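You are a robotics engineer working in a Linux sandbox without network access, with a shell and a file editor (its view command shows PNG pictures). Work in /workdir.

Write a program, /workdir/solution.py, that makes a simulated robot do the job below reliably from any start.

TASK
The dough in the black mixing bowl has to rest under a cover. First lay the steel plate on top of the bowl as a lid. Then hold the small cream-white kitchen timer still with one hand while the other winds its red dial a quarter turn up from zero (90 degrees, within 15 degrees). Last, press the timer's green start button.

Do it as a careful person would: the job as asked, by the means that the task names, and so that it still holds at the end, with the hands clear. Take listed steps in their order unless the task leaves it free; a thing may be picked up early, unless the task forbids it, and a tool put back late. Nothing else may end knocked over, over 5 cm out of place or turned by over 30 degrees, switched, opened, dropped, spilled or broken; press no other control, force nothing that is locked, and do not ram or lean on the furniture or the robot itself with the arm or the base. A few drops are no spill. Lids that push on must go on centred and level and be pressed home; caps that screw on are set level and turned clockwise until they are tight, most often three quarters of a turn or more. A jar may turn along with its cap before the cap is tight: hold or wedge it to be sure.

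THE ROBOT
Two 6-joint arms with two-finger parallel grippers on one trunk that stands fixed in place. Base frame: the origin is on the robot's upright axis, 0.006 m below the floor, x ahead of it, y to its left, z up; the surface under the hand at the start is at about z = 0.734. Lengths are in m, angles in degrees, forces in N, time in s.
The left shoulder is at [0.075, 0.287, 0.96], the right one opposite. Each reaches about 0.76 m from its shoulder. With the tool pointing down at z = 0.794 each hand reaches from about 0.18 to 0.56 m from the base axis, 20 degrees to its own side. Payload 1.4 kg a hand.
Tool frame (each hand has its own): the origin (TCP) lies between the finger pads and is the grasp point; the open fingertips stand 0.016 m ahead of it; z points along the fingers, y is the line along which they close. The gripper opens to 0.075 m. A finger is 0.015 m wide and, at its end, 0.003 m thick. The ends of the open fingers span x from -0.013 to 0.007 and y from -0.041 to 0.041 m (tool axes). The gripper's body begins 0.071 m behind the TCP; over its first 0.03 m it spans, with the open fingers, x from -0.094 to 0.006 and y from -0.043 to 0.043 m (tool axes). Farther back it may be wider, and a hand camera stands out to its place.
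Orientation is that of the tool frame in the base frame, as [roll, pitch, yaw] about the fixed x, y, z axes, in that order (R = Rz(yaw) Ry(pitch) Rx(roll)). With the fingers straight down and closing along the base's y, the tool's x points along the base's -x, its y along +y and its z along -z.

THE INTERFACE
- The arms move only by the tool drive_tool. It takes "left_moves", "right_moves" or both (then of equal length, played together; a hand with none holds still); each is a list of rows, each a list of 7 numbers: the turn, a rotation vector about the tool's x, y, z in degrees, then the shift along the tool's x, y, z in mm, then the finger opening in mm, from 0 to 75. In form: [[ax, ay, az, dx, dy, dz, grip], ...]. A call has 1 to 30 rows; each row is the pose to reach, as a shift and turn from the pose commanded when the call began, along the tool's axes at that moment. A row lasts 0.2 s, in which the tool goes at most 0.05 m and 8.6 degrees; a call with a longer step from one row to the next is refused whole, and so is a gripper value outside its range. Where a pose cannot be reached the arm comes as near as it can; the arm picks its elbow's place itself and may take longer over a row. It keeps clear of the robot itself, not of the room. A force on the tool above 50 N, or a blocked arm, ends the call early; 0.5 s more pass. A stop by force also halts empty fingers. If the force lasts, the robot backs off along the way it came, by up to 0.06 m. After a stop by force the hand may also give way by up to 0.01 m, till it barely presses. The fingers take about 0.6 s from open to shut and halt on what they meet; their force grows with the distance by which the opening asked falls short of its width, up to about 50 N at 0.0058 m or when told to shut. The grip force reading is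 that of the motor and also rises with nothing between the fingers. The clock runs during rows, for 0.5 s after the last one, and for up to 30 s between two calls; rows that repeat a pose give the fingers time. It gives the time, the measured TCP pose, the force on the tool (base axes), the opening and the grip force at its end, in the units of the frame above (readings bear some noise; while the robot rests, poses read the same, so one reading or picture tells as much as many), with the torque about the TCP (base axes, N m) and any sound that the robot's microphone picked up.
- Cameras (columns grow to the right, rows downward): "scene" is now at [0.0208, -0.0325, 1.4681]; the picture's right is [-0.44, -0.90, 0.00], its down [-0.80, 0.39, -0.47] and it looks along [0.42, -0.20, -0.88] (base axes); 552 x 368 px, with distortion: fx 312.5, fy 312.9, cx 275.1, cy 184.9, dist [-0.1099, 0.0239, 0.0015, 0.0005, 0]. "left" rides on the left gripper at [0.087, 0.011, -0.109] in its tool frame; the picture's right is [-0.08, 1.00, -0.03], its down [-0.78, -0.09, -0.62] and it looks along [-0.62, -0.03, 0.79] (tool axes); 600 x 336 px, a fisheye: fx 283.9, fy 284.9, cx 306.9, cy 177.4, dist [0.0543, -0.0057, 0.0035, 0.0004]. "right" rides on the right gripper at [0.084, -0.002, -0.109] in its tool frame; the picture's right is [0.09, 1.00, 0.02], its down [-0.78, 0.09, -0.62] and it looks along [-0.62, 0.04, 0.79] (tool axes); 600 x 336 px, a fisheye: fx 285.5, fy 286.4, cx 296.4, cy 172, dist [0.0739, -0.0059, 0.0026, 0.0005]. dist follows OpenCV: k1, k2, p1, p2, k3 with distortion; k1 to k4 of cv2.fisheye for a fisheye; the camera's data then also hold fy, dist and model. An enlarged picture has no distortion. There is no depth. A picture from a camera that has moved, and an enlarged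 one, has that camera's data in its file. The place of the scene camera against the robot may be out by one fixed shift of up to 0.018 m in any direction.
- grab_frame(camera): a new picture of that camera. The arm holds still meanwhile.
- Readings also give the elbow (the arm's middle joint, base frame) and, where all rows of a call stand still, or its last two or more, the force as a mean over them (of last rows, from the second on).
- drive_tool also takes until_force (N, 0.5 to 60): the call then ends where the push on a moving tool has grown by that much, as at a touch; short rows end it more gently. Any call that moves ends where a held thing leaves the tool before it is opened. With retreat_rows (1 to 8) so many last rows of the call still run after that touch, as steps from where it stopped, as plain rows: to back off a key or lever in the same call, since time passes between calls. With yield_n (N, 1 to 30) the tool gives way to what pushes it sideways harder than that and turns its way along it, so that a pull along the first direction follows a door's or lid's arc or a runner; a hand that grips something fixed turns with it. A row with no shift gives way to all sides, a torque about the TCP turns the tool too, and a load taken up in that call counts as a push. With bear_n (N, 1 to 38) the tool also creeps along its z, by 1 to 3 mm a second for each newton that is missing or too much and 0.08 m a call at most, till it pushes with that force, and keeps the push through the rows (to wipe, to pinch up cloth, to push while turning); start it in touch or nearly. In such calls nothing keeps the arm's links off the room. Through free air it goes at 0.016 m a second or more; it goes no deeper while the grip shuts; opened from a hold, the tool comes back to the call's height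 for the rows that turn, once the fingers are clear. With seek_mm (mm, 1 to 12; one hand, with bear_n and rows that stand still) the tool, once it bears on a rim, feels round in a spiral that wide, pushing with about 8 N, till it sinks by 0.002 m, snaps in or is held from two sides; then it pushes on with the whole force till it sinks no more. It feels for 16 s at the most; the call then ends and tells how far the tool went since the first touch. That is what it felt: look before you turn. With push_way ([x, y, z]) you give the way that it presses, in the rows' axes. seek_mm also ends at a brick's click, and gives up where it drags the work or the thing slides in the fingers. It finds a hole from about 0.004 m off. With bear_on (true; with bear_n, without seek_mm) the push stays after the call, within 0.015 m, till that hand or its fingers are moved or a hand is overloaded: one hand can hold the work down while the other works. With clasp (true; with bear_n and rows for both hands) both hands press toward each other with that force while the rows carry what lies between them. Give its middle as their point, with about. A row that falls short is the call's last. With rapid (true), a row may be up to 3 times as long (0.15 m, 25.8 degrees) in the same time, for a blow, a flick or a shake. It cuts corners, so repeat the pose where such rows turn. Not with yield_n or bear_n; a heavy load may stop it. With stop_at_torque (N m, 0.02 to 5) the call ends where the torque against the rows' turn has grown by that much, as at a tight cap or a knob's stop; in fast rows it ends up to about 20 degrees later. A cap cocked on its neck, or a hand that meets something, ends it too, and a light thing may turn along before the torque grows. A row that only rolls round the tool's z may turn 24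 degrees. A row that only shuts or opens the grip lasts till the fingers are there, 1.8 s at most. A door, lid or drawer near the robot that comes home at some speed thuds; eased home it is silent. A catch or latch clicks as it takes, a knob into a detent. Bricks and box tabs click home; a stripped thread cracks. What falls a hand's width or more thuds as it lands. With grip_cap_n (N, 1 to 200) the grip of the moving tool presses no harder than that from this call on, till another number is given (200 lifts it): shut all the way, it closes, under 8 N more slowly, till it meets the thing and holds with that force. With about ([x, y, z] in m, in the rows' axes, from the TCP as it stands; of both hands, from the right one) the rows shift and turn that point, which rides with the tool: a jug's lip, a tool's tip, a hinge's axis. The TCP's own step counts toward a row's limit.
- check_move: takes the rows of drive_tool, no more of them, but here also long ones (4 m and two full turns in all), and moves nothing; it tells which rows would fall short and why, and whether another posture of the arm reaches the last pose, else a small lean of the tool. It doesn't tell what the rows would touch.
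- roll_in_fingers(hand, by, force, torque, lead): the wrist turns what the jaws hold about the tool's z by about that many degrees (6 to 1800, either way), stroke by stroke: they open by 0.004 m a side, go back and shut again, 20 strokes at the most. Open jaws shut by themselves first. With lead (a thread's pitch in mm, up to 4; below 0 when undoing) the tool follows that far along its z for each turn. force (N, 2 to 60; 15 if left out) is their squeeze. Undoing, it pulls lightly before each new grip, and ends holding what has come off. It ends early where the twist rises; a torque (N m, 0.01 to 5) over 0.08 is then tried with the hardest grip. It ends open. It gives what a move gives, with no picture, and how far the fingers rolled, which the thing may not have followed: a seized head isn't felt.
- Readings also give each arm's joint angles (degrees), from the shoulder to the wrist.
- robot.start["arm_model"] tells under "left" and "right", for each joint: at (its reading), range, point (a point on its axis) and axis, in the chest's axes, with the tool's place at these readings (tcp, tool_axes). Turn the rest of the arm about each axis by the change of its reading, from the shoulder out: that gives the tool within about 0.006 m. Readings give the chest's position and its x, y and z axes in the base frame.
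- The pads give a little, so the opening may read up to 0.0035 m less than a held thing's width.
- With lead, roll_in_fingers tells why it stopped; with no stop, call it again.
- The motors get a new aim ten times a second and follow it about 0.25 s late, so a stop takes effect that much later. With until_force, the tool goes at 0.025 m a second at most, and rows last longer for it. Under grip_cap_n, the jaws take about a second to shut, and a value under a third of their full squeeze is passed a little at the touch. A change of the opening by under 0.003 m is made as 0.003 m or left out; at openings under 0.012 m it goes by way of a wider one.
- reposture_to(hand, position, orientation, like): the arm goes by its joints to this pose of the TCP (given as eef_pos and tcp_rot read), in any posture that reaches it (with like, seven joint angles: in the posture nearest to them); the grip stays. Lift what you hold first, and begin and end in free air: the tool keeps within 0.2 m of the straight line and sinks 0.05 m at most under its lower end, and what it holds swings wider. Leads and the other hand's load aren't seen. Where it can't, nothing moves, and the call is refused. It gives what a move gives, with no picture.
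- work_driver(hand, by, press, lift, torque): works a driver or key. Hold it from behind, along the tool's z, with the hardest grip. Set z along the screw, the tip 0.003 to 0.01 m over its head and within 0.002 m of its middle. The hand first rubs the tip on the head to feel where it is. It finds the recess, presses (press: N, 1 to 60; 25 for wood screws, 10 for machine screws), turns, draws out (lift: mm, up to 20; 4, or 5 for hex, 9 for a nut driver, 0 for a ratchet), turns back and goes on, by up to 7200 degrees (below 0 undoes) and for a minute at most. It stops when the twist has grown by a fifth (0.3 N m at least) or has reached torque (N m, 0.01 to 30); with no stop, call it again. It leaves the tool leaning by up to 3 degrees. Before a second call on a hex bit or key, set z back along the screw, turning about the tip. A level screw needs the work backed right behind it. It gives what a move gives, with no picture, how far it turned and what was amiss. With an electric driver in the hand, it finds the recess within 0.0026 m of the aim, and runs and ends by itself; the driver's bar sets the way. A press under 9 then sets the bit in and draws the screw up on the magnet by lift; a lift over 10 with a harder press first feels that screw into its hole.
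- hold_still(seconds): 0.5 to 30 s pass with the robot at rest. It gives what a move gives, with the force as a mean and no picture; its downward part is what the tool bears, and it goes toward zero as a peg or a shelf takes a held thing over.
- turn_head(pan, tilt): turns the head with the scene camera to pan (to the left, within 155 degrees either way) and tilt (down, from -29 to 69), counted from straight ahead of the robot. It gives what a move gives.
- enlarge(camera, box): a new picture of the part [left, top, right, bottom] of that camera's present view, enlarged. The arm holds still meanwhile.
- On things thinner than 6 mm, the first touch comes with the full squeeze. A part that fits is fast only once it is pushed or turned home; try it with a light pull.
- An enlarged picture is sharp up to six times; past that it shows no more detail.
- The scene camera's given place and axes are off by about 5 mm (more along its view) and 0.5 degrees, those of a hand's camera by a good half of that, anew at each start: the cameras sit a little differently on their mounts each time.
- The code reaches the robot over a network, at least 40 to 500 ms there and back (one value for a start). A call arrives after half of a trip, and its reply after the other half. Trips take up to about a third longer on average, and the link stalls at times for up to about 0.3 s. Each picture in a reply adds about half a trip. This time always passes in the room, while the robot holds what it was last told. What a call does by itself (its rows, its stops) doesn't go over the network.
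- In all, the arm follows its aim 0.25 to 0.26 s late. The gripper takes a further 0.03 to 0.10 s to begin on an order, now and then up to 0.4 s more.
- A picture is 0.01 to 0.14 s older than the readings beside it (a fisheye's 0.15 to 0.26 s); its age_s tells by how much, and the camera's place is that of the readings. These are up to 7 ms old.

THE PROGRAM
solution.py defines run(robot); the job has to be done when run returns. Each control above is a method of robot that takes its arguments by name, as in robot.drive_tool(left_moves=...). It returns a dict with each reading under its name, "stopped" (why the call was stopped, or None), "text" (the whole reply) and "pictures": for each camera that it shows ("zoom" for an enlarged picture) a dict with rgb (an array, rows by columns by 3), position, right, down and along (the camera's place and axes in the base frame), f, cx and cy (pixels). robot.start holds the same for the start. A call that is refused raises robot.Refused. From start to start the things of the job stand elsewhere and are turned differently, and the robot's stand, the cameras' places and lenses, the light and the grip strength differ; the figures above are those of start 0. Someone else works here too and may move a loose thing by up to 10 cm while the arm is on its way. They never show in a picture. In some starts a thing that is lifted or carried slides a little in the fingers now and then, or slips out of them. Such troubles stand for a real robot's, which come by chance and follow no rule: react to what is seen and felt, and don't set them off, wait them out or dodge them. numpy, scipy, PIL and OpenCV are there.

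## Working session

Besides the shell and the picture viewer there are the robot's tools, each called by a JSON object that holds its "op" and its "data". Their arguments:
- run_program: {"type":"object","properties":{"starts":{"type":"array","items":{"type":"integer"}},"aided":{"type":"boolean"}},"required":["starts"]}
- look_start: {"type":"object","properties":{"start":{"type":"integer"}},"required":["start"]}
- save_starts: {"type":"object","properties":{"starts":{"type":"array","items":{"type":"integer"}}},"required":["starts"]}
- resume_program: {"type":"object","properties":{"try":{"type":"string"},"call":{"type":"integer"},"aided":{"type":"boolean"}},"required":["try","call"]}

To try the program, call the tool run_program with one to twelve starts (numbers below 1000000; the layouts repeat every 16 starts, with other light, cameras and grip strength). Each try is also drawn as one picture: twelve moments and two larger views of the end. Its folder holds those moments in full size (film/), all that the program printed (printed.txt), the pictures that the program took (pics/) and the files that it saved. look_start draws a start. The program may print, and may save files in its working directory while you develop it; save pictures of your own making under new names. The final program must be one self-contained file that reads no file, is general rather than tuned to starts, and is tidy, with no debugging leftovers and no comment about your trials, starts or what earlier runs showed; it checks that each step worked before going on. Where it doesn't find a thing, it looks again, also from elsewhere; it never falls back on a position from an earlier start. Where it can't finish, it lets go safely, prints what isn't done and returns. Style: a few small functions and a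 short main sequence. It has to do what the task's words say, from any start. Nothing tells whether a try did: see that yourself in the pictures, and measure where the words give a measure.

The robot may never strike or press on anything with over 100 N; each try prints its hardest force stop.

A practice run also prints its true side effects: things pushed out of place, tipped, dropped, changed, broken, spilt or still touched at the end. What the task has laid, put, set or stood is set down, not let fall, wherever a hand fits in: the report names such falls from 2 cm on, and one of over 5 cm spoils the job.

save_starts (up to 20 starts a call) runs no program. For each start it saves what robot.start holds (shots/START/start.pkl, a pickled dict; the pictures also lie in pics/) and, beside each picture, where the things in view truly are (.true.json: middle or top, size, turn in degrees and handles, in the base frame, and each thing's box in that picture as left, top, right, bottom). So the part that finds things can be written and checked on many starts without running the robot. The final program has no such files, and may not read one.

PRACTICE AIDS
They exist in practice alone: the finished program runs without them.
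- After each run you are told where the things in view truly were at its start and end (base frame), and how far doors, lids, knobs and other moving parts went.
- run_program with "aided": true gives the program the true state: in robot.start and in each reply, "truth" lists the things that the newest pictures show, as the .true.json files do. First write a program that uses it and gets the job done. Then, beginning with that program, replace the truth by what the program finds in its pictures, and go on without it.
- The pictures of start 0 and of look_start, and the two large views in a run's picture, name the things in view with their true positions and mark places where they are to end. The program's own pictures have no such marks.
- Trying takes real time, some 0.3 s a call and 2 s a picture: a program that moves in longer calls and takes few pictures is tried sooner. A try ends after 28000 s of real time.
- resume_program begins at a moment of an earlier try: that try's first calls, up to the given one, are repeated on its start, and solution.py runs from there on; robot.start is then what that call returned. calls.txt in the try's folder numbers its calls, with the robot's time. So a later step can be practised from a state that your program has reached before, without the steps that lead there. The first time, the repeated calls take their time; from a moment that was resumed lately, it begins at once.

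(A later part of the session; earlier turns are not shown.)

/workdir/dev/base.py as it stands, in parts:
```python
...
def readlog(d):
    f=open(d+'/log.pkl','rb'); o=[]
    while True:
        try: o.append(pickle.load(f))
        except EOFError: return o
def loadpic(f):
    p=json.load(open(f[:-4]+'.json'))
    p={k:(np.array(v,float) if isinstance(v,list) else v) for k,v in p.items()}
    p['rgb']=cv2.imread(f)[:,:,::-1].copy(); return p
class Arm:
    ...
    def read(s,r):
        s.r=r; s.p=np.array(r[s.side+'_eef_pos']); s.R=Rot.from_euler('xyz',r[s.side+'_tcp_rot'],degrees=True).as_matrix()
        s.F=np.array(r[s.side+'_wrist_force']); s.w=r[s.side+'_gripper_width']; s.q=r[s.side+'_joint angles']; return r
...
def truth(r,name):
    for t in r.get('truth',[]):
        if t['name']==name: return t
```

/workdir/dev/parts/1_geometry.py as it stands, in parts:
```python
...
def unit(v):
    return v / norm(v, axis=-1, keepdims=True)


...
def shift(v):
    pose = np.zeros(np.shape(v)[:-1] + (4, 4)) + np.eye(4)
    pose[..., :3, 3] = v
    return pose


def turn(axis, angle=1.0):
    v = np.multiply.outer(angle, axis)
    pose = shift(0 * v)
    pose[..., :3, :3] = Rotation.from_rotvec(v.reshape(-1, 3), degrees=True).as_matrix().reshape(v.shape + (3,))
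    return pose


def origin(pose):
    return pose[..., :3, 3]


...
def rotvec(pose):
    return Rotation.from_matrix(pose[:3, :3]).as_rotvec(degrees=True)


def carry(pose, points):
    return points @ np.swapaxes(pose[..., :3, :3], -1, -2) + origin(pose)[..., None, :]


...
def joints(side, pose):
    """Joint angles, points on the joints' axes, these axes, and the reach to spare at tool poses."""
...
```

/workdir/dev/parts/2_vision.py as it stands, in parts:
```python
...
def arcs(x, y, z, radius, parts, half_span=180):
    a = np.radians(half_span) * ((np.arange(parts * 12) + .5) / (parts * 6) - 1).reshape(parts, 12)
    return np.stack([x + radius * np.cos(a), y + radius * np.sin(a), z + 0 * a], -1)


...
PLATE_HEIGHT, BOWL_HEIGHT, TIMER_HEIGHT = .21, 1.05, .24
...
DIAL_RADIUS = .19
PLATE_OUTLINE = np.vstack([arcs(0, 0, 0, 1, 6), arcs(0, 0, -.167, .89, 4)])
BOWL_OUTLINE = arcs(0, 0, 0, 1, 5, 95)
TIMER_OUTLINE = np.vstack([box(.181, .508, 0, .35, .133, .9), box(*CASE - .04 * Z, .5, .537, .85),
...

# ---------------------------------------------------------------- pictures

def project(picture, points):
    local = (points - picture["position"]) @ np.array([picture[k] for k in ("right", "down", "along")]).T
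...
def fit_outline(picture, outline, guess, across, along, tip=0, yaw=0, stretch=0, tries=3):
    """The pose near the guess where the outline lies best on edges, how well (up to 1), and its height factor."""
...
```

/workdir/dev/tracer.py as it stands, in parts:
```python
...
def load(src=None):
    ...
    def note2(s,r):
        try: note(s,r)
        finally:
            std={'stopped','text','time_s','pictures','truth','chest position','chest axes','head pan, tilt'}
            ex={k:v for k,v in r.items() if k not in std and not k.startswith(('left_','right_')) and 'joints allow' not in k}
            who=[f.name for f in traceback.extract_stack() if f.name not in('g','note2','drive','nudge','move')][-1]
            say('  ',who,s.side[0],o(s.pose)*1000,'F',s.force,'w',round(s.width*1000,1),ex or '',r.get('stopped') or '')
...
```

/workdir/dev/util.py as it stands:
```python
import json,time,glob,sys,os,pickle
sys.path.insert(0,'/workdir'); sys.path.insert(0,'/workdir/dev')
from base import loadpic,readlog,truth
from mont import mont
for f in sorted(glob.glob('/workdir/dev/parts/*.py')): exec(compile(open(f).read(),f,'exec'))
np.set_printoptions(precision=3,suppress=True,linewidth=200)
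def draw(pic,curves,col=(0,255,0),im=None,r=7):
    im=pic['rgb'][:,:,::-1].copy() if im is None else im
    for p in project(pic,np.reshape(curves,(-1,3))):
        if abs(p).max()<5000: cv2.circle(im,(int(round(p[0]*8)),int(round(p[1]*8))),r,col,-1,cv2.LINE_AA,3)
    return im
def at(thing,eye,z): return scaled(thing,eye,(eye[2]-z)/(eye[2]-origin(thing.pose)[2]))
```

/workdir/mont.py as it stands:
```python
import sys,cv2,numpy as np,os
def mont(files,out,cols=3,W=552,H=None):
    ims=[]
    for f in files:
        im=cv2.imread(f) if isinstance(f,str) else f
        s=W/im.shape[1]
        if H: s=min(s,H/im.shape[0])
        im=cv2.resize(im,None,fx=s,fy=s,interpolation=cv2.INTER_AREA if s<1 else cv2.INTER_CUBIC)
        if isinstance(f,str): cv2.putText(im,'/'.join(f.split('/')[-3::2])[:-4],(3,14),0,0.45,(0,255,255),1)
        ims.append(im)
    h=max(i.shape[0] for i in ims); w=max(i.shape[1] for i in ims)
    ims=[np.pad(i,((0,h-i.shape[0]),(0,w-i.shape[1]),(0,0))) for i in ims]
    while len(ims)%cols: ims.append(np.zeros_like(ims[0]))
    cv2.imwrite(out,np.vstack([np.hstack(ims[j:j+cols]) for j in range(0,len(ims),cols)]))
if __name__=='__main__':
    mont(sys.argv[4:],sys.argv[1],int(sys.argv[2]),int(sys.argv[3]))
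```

{"op": "run_program", "data": {"starts": [5,14], "aided": true}}

```text
start 5: the program crashed; ended at 43 s after 33 calls; force stops 0; side effects: thali is still touched; picture: runs/008_start5/film.png
truly, at the start (base frame, m): steel plate middle [0.395, -0.244, 0.743], turned 100.0 degrees; mixing bowl middle [0.676, -0.08, 0.781], turned -94.0 degrees; kitchen timer middle [0.358, 0.037, 0.742], turned -164.0 degrees; timer dial middle [0.368, 0.058, 0.761], turned to 0.0 degrees (shut 0.0, open 180.0); timer start button middle [0.329, 0.048, 0.756], slid to -0.0 (shut 0.0, open 0.002); bamboo mat strip middle [0.51, -0.39, 0.735], turned to -0.1 degrees (shut -10.0, open 270.0); bamboo mat strip middle [0.51, -0.39, 0.733], turned to 0.0 degrees (shut -100.0, open 100.0); bamboo mat strip middle [0.55, -0.401, 0.735], turned to 0.1 degrees (shut -100.0, open 100.0); small wooden spoon middle [0.588, -0.354, 0.742], turned -58.0 degrees; bamboo mat strip middle [0.591, -0.412, 0.735], turned to 0.0 degrees (shut -100.0, open 100.0); onion dough middle [0.675, -0.072, 0.765]; bamboo mat strip middle [0.633, -0.424, 0.735], turned to 0.0 degrees (shut -100.0, open 100.0); bamboo mat strip middle [0.681, 0.005, 0.733], turned to 0.0 degrees (shut -100.0, open 100.0); bamboo mat strip middle [0.684, 0.006, 0.735], turned to -0.2 degrees (shut -10.0, open 270.0); bamboo mat strip middle [0.672, -0.435, 0.735], turned to -0.0 degrees (shut -100.0, open 100.0); bamboo mat middle [0.719, -0.073, 0.733], turned -94.0 degrees
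truly, at the end (base frame, m): steel plate middle [0.67, -0.066, 0.883], turned 55.0 degrees; mixing bowl middle [0.676, -0.08, 0.781], turned -94.0 degrees; kitchen timer middle [0.358, 0.037, 0.742], turned -164.0 degrees; timer dial middle [0.368, 0.058, 0.761], turned to 0.0 degrees (shut 0.0, open 180.0); timer start button middle [0.329, 0.048, 0.756], slid to -0.0 (shut 0.0, open 0.002); onion dough middle [0.675, -0.072, 0.765]; bamboo mat strip middle [0.699, -0.033, 0.733], turned to -0.0 degrees (shut -100.0, open 100.0); bamboo mat strip middle [0.702, -0.032, 0.735], turned to 0.1 degrees (shut -100.0, open 100.0); bamboo mat strip middle [0.719, -0.068, 0.735], turned to 0.0 degrees (shut -100.0, open 100.0); bamboo mat middle [0.719, -0.073, 0.733], turned -94.0 degrees; bamboo mat strip middle [0.681, 0.005, 0.733], turned to 0.0 degrees (shut -100.0, open 100.0); bamboo mat strip middle [0.684, 0.006, 0.735], turned to -0.2 degrees (shut -10.0, open 270.0); bamboo mat strip middle [0.737, -0.104, 0.735], turned to 0.0 degrees (shut -100.0, open 100.0); bamboo mat strip middle [0.738, -0.113, 0.733], turned to 0.0 degrees (shut -100.0, open 100.0); bamboo mat strip middle [0.755, -0.142, 0.735], turned to -0.0 degrees (shut -100.0, open 100.0); bamboo mat strip middle [0.756, -0.151, 0.733], turned to -0.0 degrees (shut -100.0, open 100.0)
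truly, parts that move: timer dial turns from 0 (shut) to 180 (open) degrees: 0 at the start, 0 to 0 on the way, 0 at the end; timer start button slides from 0 (shut) to 2 (open) mm: -0 at the start, -0 to -0 on the way, -0 at the end; bamboo mat strip turns from -10 (shut) to 270 (open) degrees: -0.1 at the start, -0.1 to -0.1 on the way, -0.1 at the end; bamboo mat strip turns from -100 (shut) to 100 (open) degrees: 0 at the start, 0 to 0 on the way, 0 at the end; bamboo mat strip turns from -100 (shut) to 100 (open) degrees: 0.1 at the start, 0.1 to 0.1 on the way, 0.1 at the end; bamboo mat strip turns from -100 (shut) to 100 (open) degrees: 0 at the start, 0 to 0 on the way, 0 at the end; bamboo mat strip turns from -100 (shut) to 100 (open) degrees: 0 at the start, 0 to 0 on the way, 0 at the end; bamboo mat strip turns from -100 (shut) to 100 (open) degrees: 0 at the start, 0 to 0 on the way, 0 at the end
Traceback (most recent call last):
  File "solution.py", line 5, in run
    G['run'](robot)
    ~~~~~~~~^^^^^^^
  File "/workdir/dev/parts/7_main.py", line 7, in run
    cover_bowl(scene, hands)
    ~~~~~~~~~~^^^^^^^^^^^^^^
  File "/workdir/dev/parts/5_plate.py", line 72, in cover_bowl
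    lay_plate(scene, hand, take_plate(scene, hand))
    ~~~~~~~~~^^^^^^^^^^^^^^^^^^^^^^^^^^^^^^^^^^^^^^
  File "/workdir/dev/parts/5_plate.py", line 56, in lay_plate
    watch_plate(scene, hand, grip)
    ~~~~~~~~~~~^^^^^^^^^^^^^^^^^^^
  File "/workdir/dev/tracer.py", line 19, in g
    try: r=f(*a,**k)
           ~^^^^^^^^
  File "/workdir/dev/parts/5_plate.py", line 44, in watch_plate
    scene.plate = scene.fit_plate(Thing(hand.pose @ inv(grip), scene.plate.size), slack, 15)
                  ~~~~~~~~~~~~~~~^^^^^^^^^^^^^^^^^^^^^^^^^^^^^^^^^^^^^^^^^^^^^^^^^^^^^^^^^^^
  File "/workdir/dev/parts/3_robot.py", line 153, in fit_plate
    raise Miss("the plate is not to be seen")
Miss: the plate is not to be seen

start 14: the program crashed; ended at 51 s after 38 calls; force stops 0; side effects: thali is still touched; picture: runs/008_start14/film.png
truly, at the start (base frame, m): steel plate middle [0.428, -0.187, 0.818], turned 106.0 degrees; mixing bowl middle [0.789, 0.064, 0.859], turned -94.0 degrees; kitchen timer middle [0.488, 0.122, 0.817], turned 48.0 degrees; timer dial middle [0.491, 0.098, 0.836], turned to 0.0 degrees (shut 0.0, open 180.0); timer start button middle [0.52, 0.128, 0.831], slid to -0.0 (shut 0.0, open 0.002); bamboo mat strip middle [0.584, -0.291, 0.81], turned to -0.1 degrees (shut -10.0, open 270.0); bamboo mat strip middle [0.584, -0.291, 0.807], turned to -0.0 degrees (shut -100.0, open 100.0); bamboo mat strip middle [0.626, -0.285, 0.81], turned to 0.2 degrees (shut -100.0, open 100.0)
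truly, at the end (base frame, m): steel plate middle [0.777, 0.058, 0.982], turned 169.0 degrees; mixing bowl middle [0.789, 0.064, 0.859], turned -94.0 degrees; kitchen timer middle [0.488, 0.122, 0.817], turned 48.0 degrees; timer dial middle [0.491, 0.098, 0.836], turned to 0.0 degrees (shut 0.0, open 180.0); timer start button middle [0.52, 0.128, 0.831], slid to -0.0 (shut 0.0, open 0.002); onion dough middle [0.787, 0.072, 0.842]; bamboo mat strip middle [0.813, 0.114, 0.807], turned to -0.0 degrees (shut -100.0, open 100.0); bamboo mat strip middle [0.816, 0.115, 0.81], turned to 0.2 degrees (shut -100.0, open 100.0); bamboo mat strip middle [0.794, 0.155, 0.807], turned to -0.0 degrees (shut -100.0, open 100.0); bamboo mat strip middle [0.797, 0.156, 0.81], turned to -0.2 degrees (shut -10.0, open 270.0); bamboo mat strip middle [0.835, 0.076, 0.81], turned to 0.0 degrees (shut -100.0, open 100.0); bamboo mat middle [0.834, 0.071, 0.807], turned -94.0 degrees; bamboo mat strip middle [0.853, 0.038, 0.81], turned to 0.0 degrees (shut -100.0, open 100.0); bamboo mat strip middle [0.854, 0.028, 0.807], turned to 0.0 degrees (shut -100.0, open 100.0); bamboo mat strip middle [0.873, -0.003, 0.81], turned to -0.0 degrees (shut -100.0, open 100.0); bamboo mat strip middle [0.874, -0.013, 0.807], turned to -0.0 degrees (shut -100.0, open 100.0)
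truly, parts that move: timer dial turns from 0 (shut) to 180 (open) degrees: 0 at the start, 0 to 0 on the way, 0 at the end; timer start button slides from 0 (shut) to 2 (open) mm: -0 at the start, -0 to -0 on the way, -0 at the end; bamboo mat strip turns from -10 (shut) to 270 (open) degrees: -0.1 at the start, -0.1 to -0.1 on the way, -0.1 at the end; bamboo mat strip turns from -100 (shut) to 100 (open) degrees: -0 at the start, -0 to -0 on the way, -0 at the end; bamboo mat strip turns from -100 (shut) to 100 (open) degrees: 0.2 at the start, 0.2 to 0.2 on the way, 0.2 at the end; bamboo mat strip turns from -100 (shut) to 100 (open) degrees: -0 at the start, -0 to -0 on the way, -0 at the end; bamboo mat strip turns from -100 (shut) to 100 (open) degrees: -0 at the start, -0 to -0 on the way, -0 at the end; bamboo mat strip turns from -100 (shut) to 100 (open) degrees: 0 at the start, 0 to 0 on the way, 0 at the end
Traceback (most recent call last):
  File "solution.py", line 5, in run
    G['run'](robot)
    ~~~~~~~~^^^^^^^
  File "/workdir/dev/parts/7_main.py", line 7, in run
    cover_bowl(scene, hands)
    ~~~~~~~~~~^^^^^^^^^^^^^^
  File "/workdir/dev/parts/5_plate.py", line 72, in cover_bowl
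    lay_plate(scene, hand, take_plate(scene, hand))
    ~~~~~~~~~^^^^^^^^^^^^^^^^^^^^^^^^^^^^^^^^^^^^^^
  File "/workdir/dev/parts/5_plate.py", line 56, in lay_plate
    watch_plate(scene, hand, grip)
    ~~~~~~~~~~~^^^^^^^^^^^^^^^^^^^
  File "/workdir/dev/tracer.py", line 19, in g
    try: r=f(*a,**k)
           ~^^^^^^^^
  File "/workdir/dev/parts/5_plate.py", line 44, in watch_plate
    scene.plate = scene.fit_plate(Thing(hand.pose @ inv(grip), scene.plate.size), slack, 15)
                  ~~~~~~~~~~~~~~~^^^^^^^^^^^^^^^^^^^^^^^^^^^^^^^^^^^^^^^^^^^^^^^^^^^^^^^^^^^
  File "/workdir/dev/parts/3_robot.py", line 153, in fit_plate
    raise Miss("the plate is not to be seen")
Miss: the plate is not to be seen
```

```bash
cd /workdir && cat runs/008_start5/trace.txt; grep -v "reach" runs/008_start14/trace.txt; python mont.py pics/a.png 3 552 $(ls runs/008_start5/pics/*.png | tail -3) $(ls runs/008_start14/pics/*.png | tail -3)
```

```text
0    __init__ l [321.5  97.4 948.5] F [ 0.4  0.2 -0.3] w 75.0 {'arm_model': {'left': {'at': [33.69, 20.69, 0.0, 87.15, 71.79, 90.31, 33.67], 'range': [[-148.0, 173.0], [-88.0, 118.0], [0.0, 0.0], [2.0, 175.0], [-88.0, 88.0], [2.0, 178.0], [-118.0, 118.0]], 'point': [[0.06, 0.3, -0.0409], [0.0766, 0.2889, 0.0], [0.0766, 0.2889, 0.0], [0.1542, 0.2372, 0.247], [0.3636, 0.0976, 0.2291], [0.3969, 0.0755, 0.1553], [0.3643, 0.0974, 0.1198]], 'axis': [[0.0, 0.0, -1.0], [0.5546, 0.8321, 0.0], [0.0, 0.0, 0.0], [0.5546, 0.8321, 0.0], [0.5546, 0.8321, 0.0], [0.8321, -0.5546, 0.0065], [-0.0084, -0.0009, 1.0]], 'slides': [False, False, False, False, False, False, False], 'tcp': [0.3214, 0.0975, -0.0116], 'tool_axes': [[-1.0, 0.0002, -0.0084], [0.0002, 1.0, 0.0009], [0.0084, 0.0009, -1.0]]}, 'right': {'at': [12.29, 17.29, 0.0, 92.21, 71.21, 89.66, 12.26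], 'range': [[-148.0, 173.0], [-88.0, 118.0], [0.0, 0.0], [2.0, 175.0], [-88.0, 88.0], [2.0, 178.0], [-118.0, 118.0]], 'point': [[0.06, -0.3, -0.0409], [0.0795, -0.2957, 0.0], [0.0795, -0.2957, 0.0], [0.1562, -0.279, 0.2521], [0.4014, -0.2256, 0.2269], [0.4391, -0.2174, 0.1524], [0.4001, -0.2257, 0.1176]], 'axis': [[0.0, 0.0, 1.0], [-0.2128, 0.9771, 0.0], [0.0, 0.0, 0.0], [-0.2128, 0.9771, 0.0], [-0.2128, 0.9771, 0.0], [-0.977, -0.2128, 0.0123], [-0.0132, 0.0031, -0.9999]], 'slides': [False, False, False, False, False, False, False], 'tcp': [0.3543, -0.2253, -0.0128], 'tool_axes': [[-0.9999, -0.0004, 0.0132], [-0.0004, 1.0, 0.0032], [-0.0132, 0.0031, -0.9999]]}}} 
0 fit 8 q 0.68 k 1.00 d [ 0.8 -1.2  0.6] [0. 0. 0.] tilt 179.5
0    __init__ r [ 354.2 -225.6  947.4] F [-0.5  0.1 -0.2] w 75.0 {'arm_model': {'left': {'at': [33.69, 20.69, 0.0, 87.15, 71.79, 90.31, 33.67], 'range': [[-148.0, 173.0], [-88.0, 118.0], [0.0, 0.0], [2.0, 175.0], [-88.0, 88.0], [2.0, 178.0], [-118.0, 118.0]], 'point': [[0.06, 0.3, -0.0409], [0.0766, 0.2889, 0.0], [0.0766, 0.2889, 0.0], [0.1542, 0.2372, 0.247], [0.3636, 0.0976, 0.2291], [0.3969, 0.0755, 0.1553], [0.3643, 0.0974, 0.1198]], 'axis': [[0.0, 0.0, -1.0], [0.5546, 0.8321, 0.0], [0.0, 0.0, 0.0], [0.5546, 0.8321, 0.0], [0.5546, 0.8321, 0.0], [0.8321, -0.5546, 0.0065], [-0.0084, -0.0009, 1.0]], 'slides': [False, False, False, False, False, False, False], 'tcp': [0.3214, 0.0975, -0.0116], 'tool_axes': [[-1.0, 0.0002, -0.0084], [0.0002, 1.0, 0.0009], [0.0084, 0.0009, -1.0]]}, 'right': {'at': [12.29, 17.29, 0.0, 92.21, 71.21, 89.66, 12.26], 'range': [[-148.0, 173.0], [-88.0, 118.0], [0.0, 0.0], [2.0, 175.0], [-88.0, 88.0], [2.0, 178.0], [-118.0, 118.0]], 'point': [[0.06, -0.3, -0.0409], [0.0795, -0.2957, 0.0], [0.0795, -0.2957, 0.0], [0.1562, -0.279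, 0.2521], [0.4014, -0.2256, 0.2269], [0.4391, -0.2174, 0.1524], [0.4001, -0.2257, 0.1176]], 'axis': [[0.0, 0.0, 1.0], [-0.2128, 0.9771, 0.0], [0.0, 0.0, 0.0], [-0.2128, 0.9771, 0.0], [-0.2128, 0.9771, 0.0], [-0.977, -0.2128, 0.0123], [-0.0132, 0.0031, -0.9999]], 'slides': [False, False, False, False, False, False, False], 'tcp': [0.3543, -0.2253, -0.0128], 'tool_axes': [[-0.9999, -0.0004, 0.0132], [-0.0004, 1.0, 0.0032], [-0.0132, 0.0031, -0.9999]]}}} 
0 fit 8 q 0.61 k 1.00 d [-3.4  3.2 -2. ] [ 0. -0. -0.] tilt 179.2
1    park l [321.4  98.5 977.3] F [-4.7  3.4 -3.5] w 75.0  
2    swing l [  58.8  522.9 1018.9] F [0.5 3.  1.6] w 75.0  
3    park r [ 352.5 -225.9  975.2] F [-1.6  0.3 -2.8] w 75.0  
4    swing r [  60.5 -522.7 1019.2] F [ 1.  -5.3  3.3] w 75.0  
8 fit 10 q 0.79 k 1.00 d [-0.1 -3.9 -4.8] [0. 0. 0.] tilt 0.0
9 fit 5 q 0.83 k 1.00 d [-4.1 -7.6 -0.4] [ 0.  0. -0.] tilt 0.0
10 fit 15 q 0.71 k 0.96 d [  3.6  -1.3 -11.4] [0.  0.  0.7] tilt 0.0
10 survey [('plate', array([ 394. , -242.5,  762.9]), 108.9), ('bowl', array([676.9, -72.6, 834.8]), 90.2), ('timer', array([364. ,  65.2, 760.4]), 88.8)] wound -6 tilt 0.0
10 take left 0.39 [-46.7  54.7  83.4  14.7 -13.2 -66.1] lean 30
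10 take right 0.09 [-25.   31.  128.3  16.8  29.8   7.8] lean 30
10 take right 0.09 [-25.   31.  128.3  16.8  29.8   7.8] lean 30
11    swing r [ 265.  -347.   979.3] F [-0.3 -1.  -0.1] w 75.0  
12 fit 10 q 0.68 k 1.00 d [ -0.6  17.7 -14.4] [5.1 4.3 0. ] tilt 6.7
12 rescale 1.016 table 0.728 plate 0.221 timer 0.0902
12 learn right [-26.4  10.8  14.6] [-5.1 -4.3 -0. ]
12 take right 0.13 [-25.5  34.2 126.6  15.5  29.8   7.3] lean 30
13    take_plate r [ 295.4 -361.8  828.3] F [-2.6  1.7  1.3] w 75.0  
14 fit 10 q 0.58 k 1.00 d [-1.   6.   1.2] [-0.2  0.4  0. ] tilt 0.4
14 rescale 0.995 table 0.732 plate 0.220 timer 0.0898
14 learn right [-27.6   6.1  15. ] [-5.  -4.7 -0. ]
14 take right 0.14 [-25.4  33.2 127.2  15.9  29.8   7.5] lean 30
15    reach r [ 322.3 -349.5  786.7] F [-3.7  1.4  2.1] w 49.8  
16 fit 10 q 0.49 k 1.00 d [ 0.2 -0.5 -1.2] [-0.2  0.6 -0. ] tilt 0.6
16 rescale 0.998 table 0.733 plate 0.220 timer 0.0896
16 learn right [-29.8   6.6  15.6] [-4.8 -5.2 -0.1]
17    reach r [ 338.6 -348.6  776.9] F [-3.3  1.6  1.7] w 25.7  
18    touch r [ 345.5 -341.7  763. ] F [-2.7  1.3  3.3] w 25.7  
19    touch r [ 345.6 -341.7  763.1] F [ 1.  -3.1  3.7] w 25.7  
20    touch r [ 345.4 -341.7  763. ] F [-0.2 -2.4  7.1] w 25.5  
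21    touch r [ 345.3 -341.7  762.8] F [-4.1 -1.9  9.2] w 25.5  
21 touched [ 1.1 -3.9  9.2]
22    fingers r [ 341.7 -335.3  757.5] F [-0.3 -0.6  4.4] w 2.5  
23    fingers r [ 341.7 -335.3  757.5] F [-0.5  0.9  5.7] w 2.5  
24    reach r [ 330.9 -334.8  790.5] F [-1.5 -0.3 -4. ] w 2.5  
25    reach r [ 339.9 -337.6  805.4] F [-2.1  2.5 -2.9] w 2.5  
26    reach r [ 340.9 -336.5  807.3] F [ 0.3  0.  -3.2] w 2.5  
27 fit 10 q 0.68 k 1.00 d [ 20.1 -10.1  -5.4] [ 1.9 -3.1  0. ] tilt 3.5
27 learn right [-17.   -7.9   0.6] [-2.9 -8.3 -0.3]
27 plate-seat [-268.6 -180.4  -46.9] tilt 3.5
28    reach r [ 359.2 -349.5  894.6] F [ 1.  -0.8 -3.9] w 2.5  
29    reach r [ 361.3 -348.2  895. ] F [ 0.5 -1.2 -2.7] w 2.5  
30    reach r [ 581.3 -122.   902.2] F [-11.7  -2.6  -4.1] w 2.5  
31    reach r [ 589.3 -119.7  900.2] F [-4.4 -1.   0.7] w 2.5  
32    reach r [ 586.5 -120.5  893. ] F [7.  1.5 0. ] w 2.5  
33 fit 10 q 0.41 k 1.00 d [ 36.6   2.7 -69.9] [ 6.5 -8.9  0. ] tilt 10.8
33 !! watch_plate Miss the plate is not to be seen
0    __init__ l [ 251.6  104.  1030. ] F [ 0.1  0.1 -0.2] w 75.0 {'arm_model': {'left': {'at': [39.62, 8.34, 0.0, 84.25, 87.31, 89.68, 39.46], 'range': [[-148.0, 173.0], [-88.0, 118.0], [0.0, 0.0], [2.0, 175.0], [-88.0, 88.0], [2.0, 178.0], [-118.0, 118.0]], 'point': [[0.06, 0.3, -0.0409], [0.0754, 0.2872, 0.0], [0.0754, 0.2872, 0.0], [0.1049, 0.2628, 0.2612], [0.2955, 0.105, 0.3101], [0.326, 0.0797, 0.2361], [0.2955, 0.1047, 0.2008]], 'axis': [[0.0, 0.0, -1.0], [0.6377, 0.7703, 0.0], [0.0, 0.0, 0.0], [0.6377, 0.7703, 0.0], [0.6377, 0.7703, 0.0], [0.7703, -0.6377, 0.0016], [0.0024, 0.0054, 1.0]], 'slides': [False, False, False, False, False, False, False], 'tcp': [0.2512, 0.1042, 0.0699], 'tool_axes': [[-1.0, 0.0029, 0.0023], [0.0029, 1.0, -0.0054], [-0.0024,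 -0.0054, -1.0]]}, 'right': {'at': [-28.89, 5.94, 0.0, 87.68, 86.05, 90.76, -28.83], 'range': [[-148.0, 173.0], [-88.0, 118.0], [0.0, 0.0], [2.0, 175.0], [-88.0, 88.0], [2.0, 178.0], [-118.0, 118.0]], 'point': [[0.06, -0.3, -0.0409], [0.0775, -0.3096, 0.0], [0.0775, -0.3096, 0.0], [0.1014, -0.3228, 0.2626], [0.3188, -0.4428, 0.307], [0.3538, -0.4621, 0.2332], [0.3191, -0.4436, 0.1977]], 'axis': [[0.0, 0.0, 1.0], [0.4832, 0.8755, 0.0], [0.0, 0.0, 0.0], [0.4832, 0.8755, 0.0], [0.4832, 0.8755, 0.0], [-0.8755, 0.4832, -0.0058], [-0.0014, -0.0144, -0.9999]], 'slides': [False, False, False, False, False, False, False], 'tcp': [0.275, -0.4454, 0.0668], 'tool_axes': [[-1.0, 0.0011, 0.0013], [0.0011, 0.9999, -0.0144], [-0.0014, -0.0144, -0.9999]]}}} 
0 fit 8 q 0.55 k 1.00 d [-4.6 -1.3  1.7] [-0.  0. -0.] tilt 179.7
0    __init__ r [ 274.8 -445.3 1026.9] F [0.6 0.3 0.1] w 75.0 {'arm_model': {'left': {'at': [39.62, 8.34, 0.0, 84.25, 87.31, 89.68, 39.46], 'range': [[-148.0, 173.0], [-88.0, 118.0], [0.0, 0.0], [2.0, 175.0], [-88.0, 88.0], [2.0, 178.0], [-118.0, 118.0]], 'point': [[0.06, 0.3, -0.0409], [0.0754, 0.2872, 0.0], [0.0754, 0.2872, 0.0], [0.1049, 0.2628, 0.2612], [0.2955, 0.105, 0.3101], [0.326, 0.0797, 0.2361], [0.2955, 0.1047, 0.2008]], 'axis': [[0.0, 0.0, -1.0], [0.6377, 0.7703, 0.0], [0.0, 0.0, 0.0], [0.6377, 0.7703, 0.0], [0.6377, 0.7703, 0.0], [0.7703, -0.6377, 0.0016], [0.0024, 0.0054, 1.0]], 'slides': [False, False, False, False, False, False, False], 'tcp': [0.2512, 0.1042, 0.0699], 'tool_axes': [[-1.0, 0.0029, 0.0023], [0.0029, 1.0, -0.0054], [-0.0024, -0.0054, -1.0]]}, 'right': {'at': [-28.89, 5.94, 0.0, 87.68, 86.05, 90.76, -28.83], 'range': [[-148.0, 173.0], [-88.0, 118.0], [0.0, 0.0], [2.0, 175.0], [-88.0, 88.0], [2.0, 178.0], [-118.0, 118.0]], 'point': [[0.06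, -0.3, -0.0409], [0.0775, -0.3096, 0.0], [0.0775, -0.3096, 0.0], [0.1014, -0.3228, 0.2626], [0.3188, -0.4428, 0.307], [0.3538, -0.4621, 0.2332], [0.3191, -0.4436, 0.1977]], 'axis': [[0.0, 0.0, 1.0], [0.4832, 0.8755, 0.0], [0.0, 0.0, 0.0], [0.4832, 0.8755, 0.0], [0.4832, 0.8755, 0.0], [-0.8755, 0.4832, -0.0058], [-0.0014, -0.0144, -0.9999]], 'slides': [False, False, False, False, False, False, False], 'tcp': [0.275, -0.4454, 0.0668], 'tool_axes': [[-1.0, 0.0011, 0.0013], [0.0011, 0.9999, -0.0144], [-0.0014, -0.0144, -0.9999]]}}} 
0 fit 8 q 0.62 k 1.00 d [-1.9  0.7 -2.9] [ 0. -0. -0.] tilt 179.2
1    swing l [  59.   524.1 1019.2] F [0.  4.2 2. ] w 75.0  
2    swing r [  58.8 -523.1 1019.1] F [ 0.7 -2.5  1. ] w 75.0  
6 fit 10 q 0.76 k 1.00 d [-47.   23.5  99.8] [0. 0. 0.] tilt 0.0
7 fit 5 q 0.82 k 1.00 d [ 11.3  -6.6 -11.7] [ 0.  0. -0.] tilt 0.0
8 fit 15 q 0.66 k 0.96 d [ 25.3   7.  -38.5] [ 0.   0.  -4.3] tilt 0.0
8 survey [('plate', array([ 471.6, -210.1,  766.7]), 126.9), ('bowl', array([868.7,  65. , 850.6]), 105.4), ('timer', array([543.1, 104.2, 762.9]), 99.5)] wound 6 tilt 0.0
8 take left 6.20 [-37.2  59.7  80.8  15.5 -30.  -76.9] lean 38
8 take right 53.45 [-18.7  38.9 124.   15.6  37.7  37.6] lean 38
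8 take left 6.20 [-37.2  59.7  80.8  15.5 -30.  -76.9] lean 38
9    swing l [353.3 -72.2 981.1] F [-4.   3.5 -1.3] w 75.0  
10 fit 10 q 0.77 k 1.00 d [-30.6  16.8  26.4] [ 0.1  4.2 -0. ] tilt 4.2
10 rescale 0.911 table 0.807 plate 0.231 timer 0.0906
10 learn left [-13.  -11.6   8.2] [-0.1 -4.2  0. ]
10 take left 2.07 [-38.5  45.   92.   18.2 -29.4 -78.3] lean 38
11    take_plate l [350.5 -61.8 908.8] F [ 2.1 -0.6  2.2] w 75.0  
12 fit 10 q 0.66 k 1.00 d [ 3.   1.  -0.5] [-0.3  0.7 -0. ] tilt 0.8
12 rescale 0.999 table 0.808 plate 0.231 timer 0.0905
12 learn left [-18.8 -13.6  10.1] [ 0.3 -4.9 -0. ]
12 take left 2.32 [-38.5  44.8  92.1  18.3 -29.4 -78.3] lean 38
15 fit 10 q 0.55 k 1.00 d [-4.  -4.1  1.6] [ 0.7 -0.8 -0. ] tilt 1.1
15 rescale 0.997 table 0.810 plate 0.230 timer 0.0902
15 learn left [-13.5  -7.6   7.4] [-0.5 -4.1  0. ]
18    touch l [369.  -90.2 835.9] F [-5.8  3.6  1.1] w 26.0  
19    touch l [370.7 -94.9 834.9] F [-3.4  3.6  1.5] w 26.0  
20    touch l [371.4 -95.7 834.2] F [-0.8  1.3  1.8] w 26.0  
21    touch l [371.7 -96.4 834.2] F [-1.3  1.6  2.7] w 26.0  
22    touch l [371.5 -96.4 833.8] F [-5.5  5.3  5.5] w 25.8  
23    touch l [371.3 -96.4 833.9] F [-1.2  3.7  6.5] w 26.0  
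23 touched [2.1 2.4 6.1]
24    fingers l [ 367.6 -102.   831.7] F [-0.6  0.4  2.1] w 4.5  
25    fingers l [ 367.6 -102.   831.6] F [-1.8  1.1  2.9] w 4.5  
29 fit 10 q 0.64 k 1.00 d [18.1 12.7 -5.8] [-1.7 -0.3  0. ] tilt 2.4
29 learn left [ 3.9  8.3 -4.9] [-2.2 -4.4  0.1]
29 plate-seat [-342.6 -239.4  -50.9] tilt 2.4
38 fit 10 q 0.44 k 1.00 d [-83.8  -0.6  22.4] [-2.  -4.5 -0. ] tilt 13.7
38 !! watch_plate Miss the plate is not to be seen
```

View /workdir/pics/a.png

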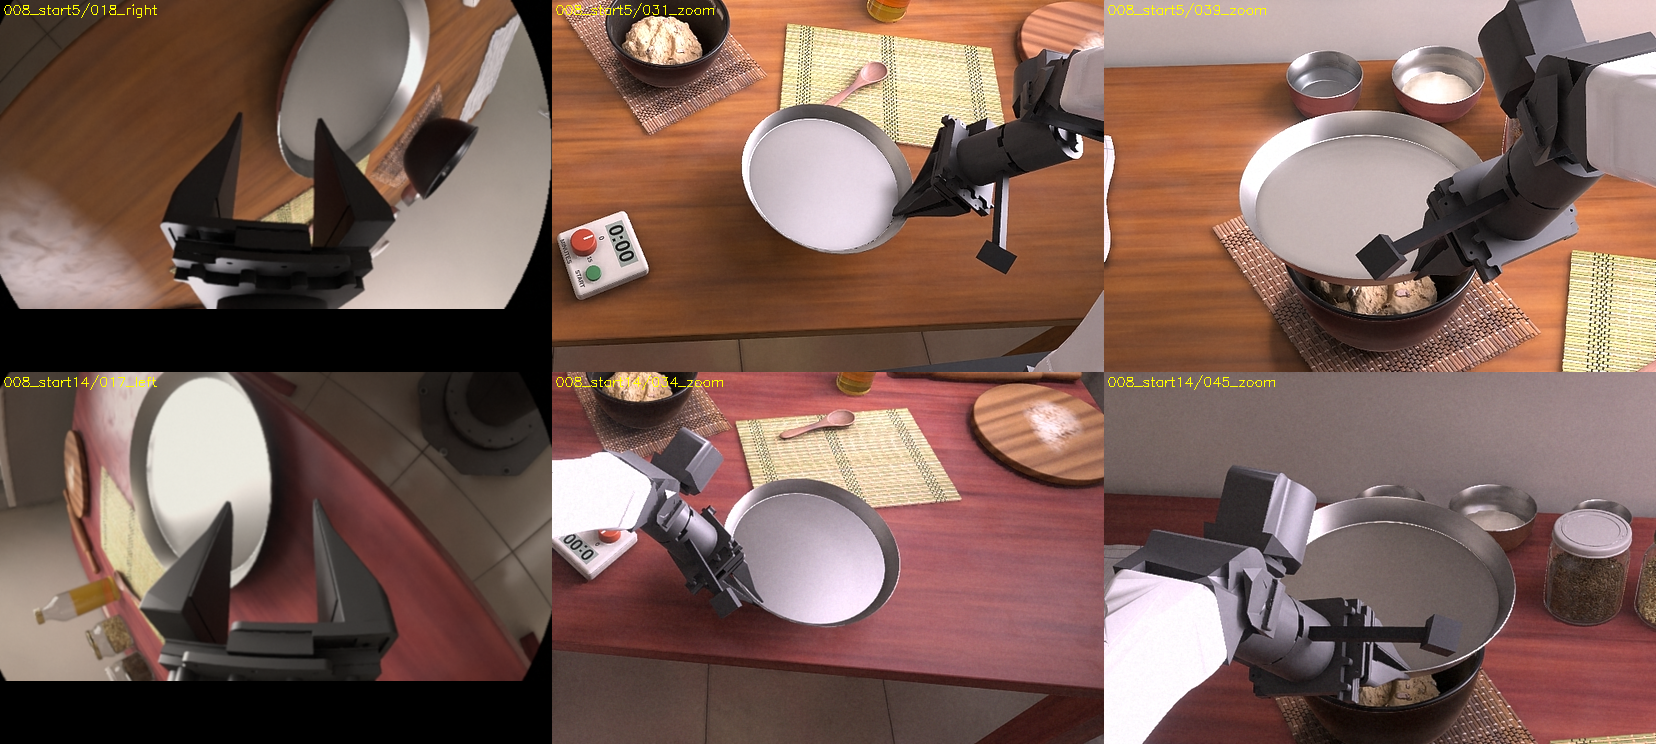

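```bash
cd /workdir/dev && sed -i "s/std={'stopped',/std={'arm_model','stopped',/" tracer.py && cat > p3.py <<'E'
from util import *
ims=[]
for d,r in(('008_start5',.214),('008_start14',.231)):
    d='../runs/'+d; f=sorted(glob.glob(d+'/pics/*.png'))[3:]; log=readlog(d); idx=[i for i,l in enumerate(log) if l[1] in('grab_frame','enlarge')]
    for k in(2,-2,-1):
        P=loadpic(f[k]); tr=truth(log[idx[k]][3],'steel plate'); c=np.array(tr['centre'])+.012*Z; R=r/2*1.01
        for al,tip,n in((.14,15,3),(.14,15,12),(.04,8,3)):
            T,q,_=fit_outline(P,PLATE_OUTLINE*R,shift(c),.04,al,tip,tries=n)
            print(d,k,'%.2f'%q,((origin(T)-c)*1000).round(),rotvec(T).round(1),tr['tilt'])
        if k==-1: ims.append(draw(P,carry(T,PLATE_OUTLINE*R)))
mont(ims,'../pics/a.png',2,800)
E
python p3.py
```

```text
../runs/008_start5 2 0.78 [-3.  3. 11.] [-0.6 -0.1  0. ] 0
../runs/008_start5 2 0.78 [-3.  3. 12.] [-0.6  0.   0. ] 0
../runs/008_start5 2 0.78 [-3.  3. 11.] [-0.7 -0.2  0. ] 0
../runs/008_start5 -2 0.68 [-1.  2.  7.] [ 2.3 -2.3  0. ] 3
../runs/008_start5 -2 0.68 [-0.  2.  7.] [ 2.4 -2.3  0. ] 3
../runs/008_start5 -2 0.68 [-0.  2.  7.] [ 2.4 -2.2  0. ] 3
../runs/008_start5 -1 0.46 [26. 10. -6.] [-2.   0.5  0. ] 2
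../runs/008_start5 -1 0.46 [27. 10. -7.] [-2.   0.4  0. ] 2
../runs/008_start5 -1 0.46 [26. 10. -6.] [-2.   0.5  0. ] 2
../runs/008_start14 2 0.77 [10. -6. -7.] [-0.6 -0.2  0. ] 0
../runs/008_start14 2 0.77 [ 9. -6. -5.] [-0.5 -0.   0. ] 0
../runs/008_start14 2 0.77 [10. -6. -6.] [-0.6 -0.1  0. ] 0
../runs/008_start14 -2 0.63 [10. -4. -5.] [-2.4 -0.6  0. ] 1
../runs/008_start14 -2 0.63 [10. -4. -5.] [-2.4 -0.6  0. ] 1
../runs/008_start14 -2 0.63 [11. -4. -5.] [-2.3 -0.7  0. ] 1
../runs/008_start14 -1 0.45 [-56.   2.  25.] [ -0.9 -13.7   0. ] 9
../runs/008_start14 -1 0.45 [-55.   2.  24.] [ -1.  -13.8   0. ] 9
../runs/008_start14 -1 0.43 [-32.   2.  20.] [-1.2 -7.5  0. ] 9
```

View /workdir/pics/a.png

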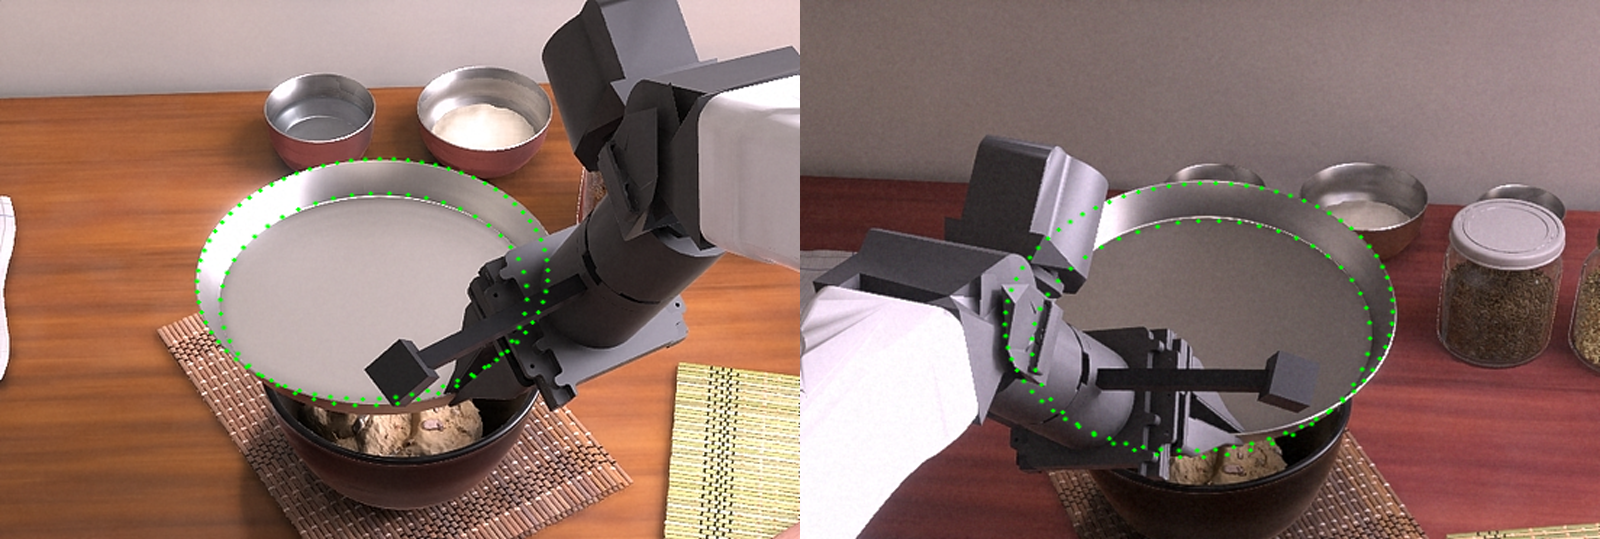

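```bash
cd /workdir/dev && python - <<'E'
import re
s=open('parts/2_vision.py').read()
s=s.replace("PLATE_OUTLINE = np.vstack([arcs(0, 0, 0, 1, 6), arcs(0, 0, -.167, .89, 4)])\n","")
s=s.replace('''

# ---------------------------------------------------------------- pictures''','''

def plate_outline(plate, eye, balls=np.zeros((0, 4))):
    """What an eye sees of the plate's rim, floor and foot, past its own wall and the balls (x, y, z, radius)."""
    rim, floor, foot = arcs(0, 0, 0, 1, 14), arcs(0, 0, -.167, .89, 12), arcs(0, 0, -PLATE_HEIGHT, .89, 12)
    rays = [origin(inv(plate.pose) @ shift(eye)) / plate.size - ring[:, 6] for ring in (floor, foot)]
    out = [norm(ring[:, 6] - ray * ring[0, 0, 2] / ray[:, 2:], axis=1) for ring, ray in zip((floor, foot), rays)]
    outline = np.vstack([rim, floor[out[0] < .98], foot[out[1] > 1.03]]) * plate.size
    rays = unit(carry(plate.pose, outline[:, 6]) - eye)
    return outline[(norm(np.cross(rays[:, None], balls[:, :3] - eye), axis=-1) > balls[:, 3]).all(1)]


# ---------------------------------------------------------------- pictures''')
open('parts/2_vision.py','w').write(s)
E
cat > p3.py <<'E'
from util import *
ims=[]
def reading(r,side):
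    a=r[side+'_tcp_rot']; return shift(r[side+'_eef_pos'])@turn(Z,a[2])@turn(Y,a[1])@turn(X,a[0])
def balls(side,T):
    _,pts,ax,_=joints(side,T)
    return np.vstack([np.c_[carry(T,HAND_BALLS[:,:3]),HAND_BALLS[:,3]],[*(pts[4]-.06*ax[4]),.04],[*pts[3],.05]])
for d,r,side in(('008_start5',.214,'right'),('008_start14',.231,'left'),('006_start0',.211,'right')):
    d='../runs/'+d; f=sorted(glob.glob(d+'/pics/*.png'))[3:]; log=readlog(d); idx=[i for i,l in enumerate(log) if l[1] in('grab_frame','enlarge')]
    for k in range(len(f)):
        P=loadpic(f[k]); tr=truth(log[idx[k]][3],'steel plate')
        if not tr or 'zoom' not in f[k] or P['position'][2]<1.3: continue
        c=np.array(tr['centre'])+.012*Z; R=r/2*1.01
        if norm(project(P,c)-[276,186])>120: continue
        last=[l[3] for l in log[:idx[k]] if side+'_eef_pos' in l[3]][-1]; B=balls(side,reading(last,side))
        ol=plate_outline(Thing(shift(c),R),P['position'],B)
        T,q,_=fit_outline(P,ol,shift(c),.04,.1,15)
        print(d,k,len(ol),'%.2f'%q,((origin(T)-c)*1000).round(),rotvec(T).round(1),tr['tilt'])
        if c[0]>.6 and len(ims)<3: ims.append(draw(P,B[:,:3],(0,0,255),draw(P,carry(T,ol[:,::2])),20))
mont(ims,'../pics/a.png',3,600)
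E
python p3.py
```

```text
../runs/008_start5 2 26 0.78 [-3.  3. 12.] [-0.4 -0.2  0. ] 0
../runs/008_start5 8 25 0.71 [-0.  1.  6.] [ 2.5 -2.7  0. ] 3
../runs/008_start5 9 20 0.62 [ 4.  8. 12.] [-0.3  1.6  0. ] 2
../runs/008_start14 2 26 0.77 [10. -6. -7.] [-0.6 -0.2  0. ] 0
../runs/008_start14 8 22 0.72 [12. -6. -8.] [-1.  -1.4  0. ] 1
../runs/008_start14 9 17 0.62 [ 38.  -6. -21.] [ 5.5 -9.   0. ] 9
../runs/006_start0 2 26 0.72 [  4.  -4. -12.] [-0.5 -0.6  0. ] 0
../runs/006_start0 4 23 0.76 [  5.  -4. -13.] [-1.  -0.4  0. ] 0
../runs/006_start0 6 22 0.77 [  5.  -5. -13.] [-0.5 -2.7  0. ] 2
../runs/006_start0 8 20 0.72 [  6.  -5. -11.] [-2.   4.3  0. ] 5
../runs/006_start0 10 17 0.70 [ 4. -3. -7.] [-1.1  4.7  0. ] 5
../runs/006_start0 12 19 0.71 [  6.  -4. -11.] [-1.2  0.2  0. ] 1
../runs/006_start0 14 14 0.61 [-26.  -4.  17.] [ 1.6 -2.   0. ] 2
../runs/006_start0 16 14 0.60 [ 34.   0. -31.] [-4.2 -0.5  0. ] 2
../runs/006_start0 18 13 0.64 [ 14.  -1. -13.] [-1.3 -2.2  0. ] 3
../runs/006_start0 20 15 0.59 [ 57.   3. -50.] [-4.6  0.4  0. ] 0
../runs/006_start0 22 18 0.65 [  9.  -2. -11.] [-0.4 -0.2  0. ] 0
../runs/006_start0 23 26 0.68 [ 11.  -2. -13.] [-0.2 -0.4  0. ] 0
```

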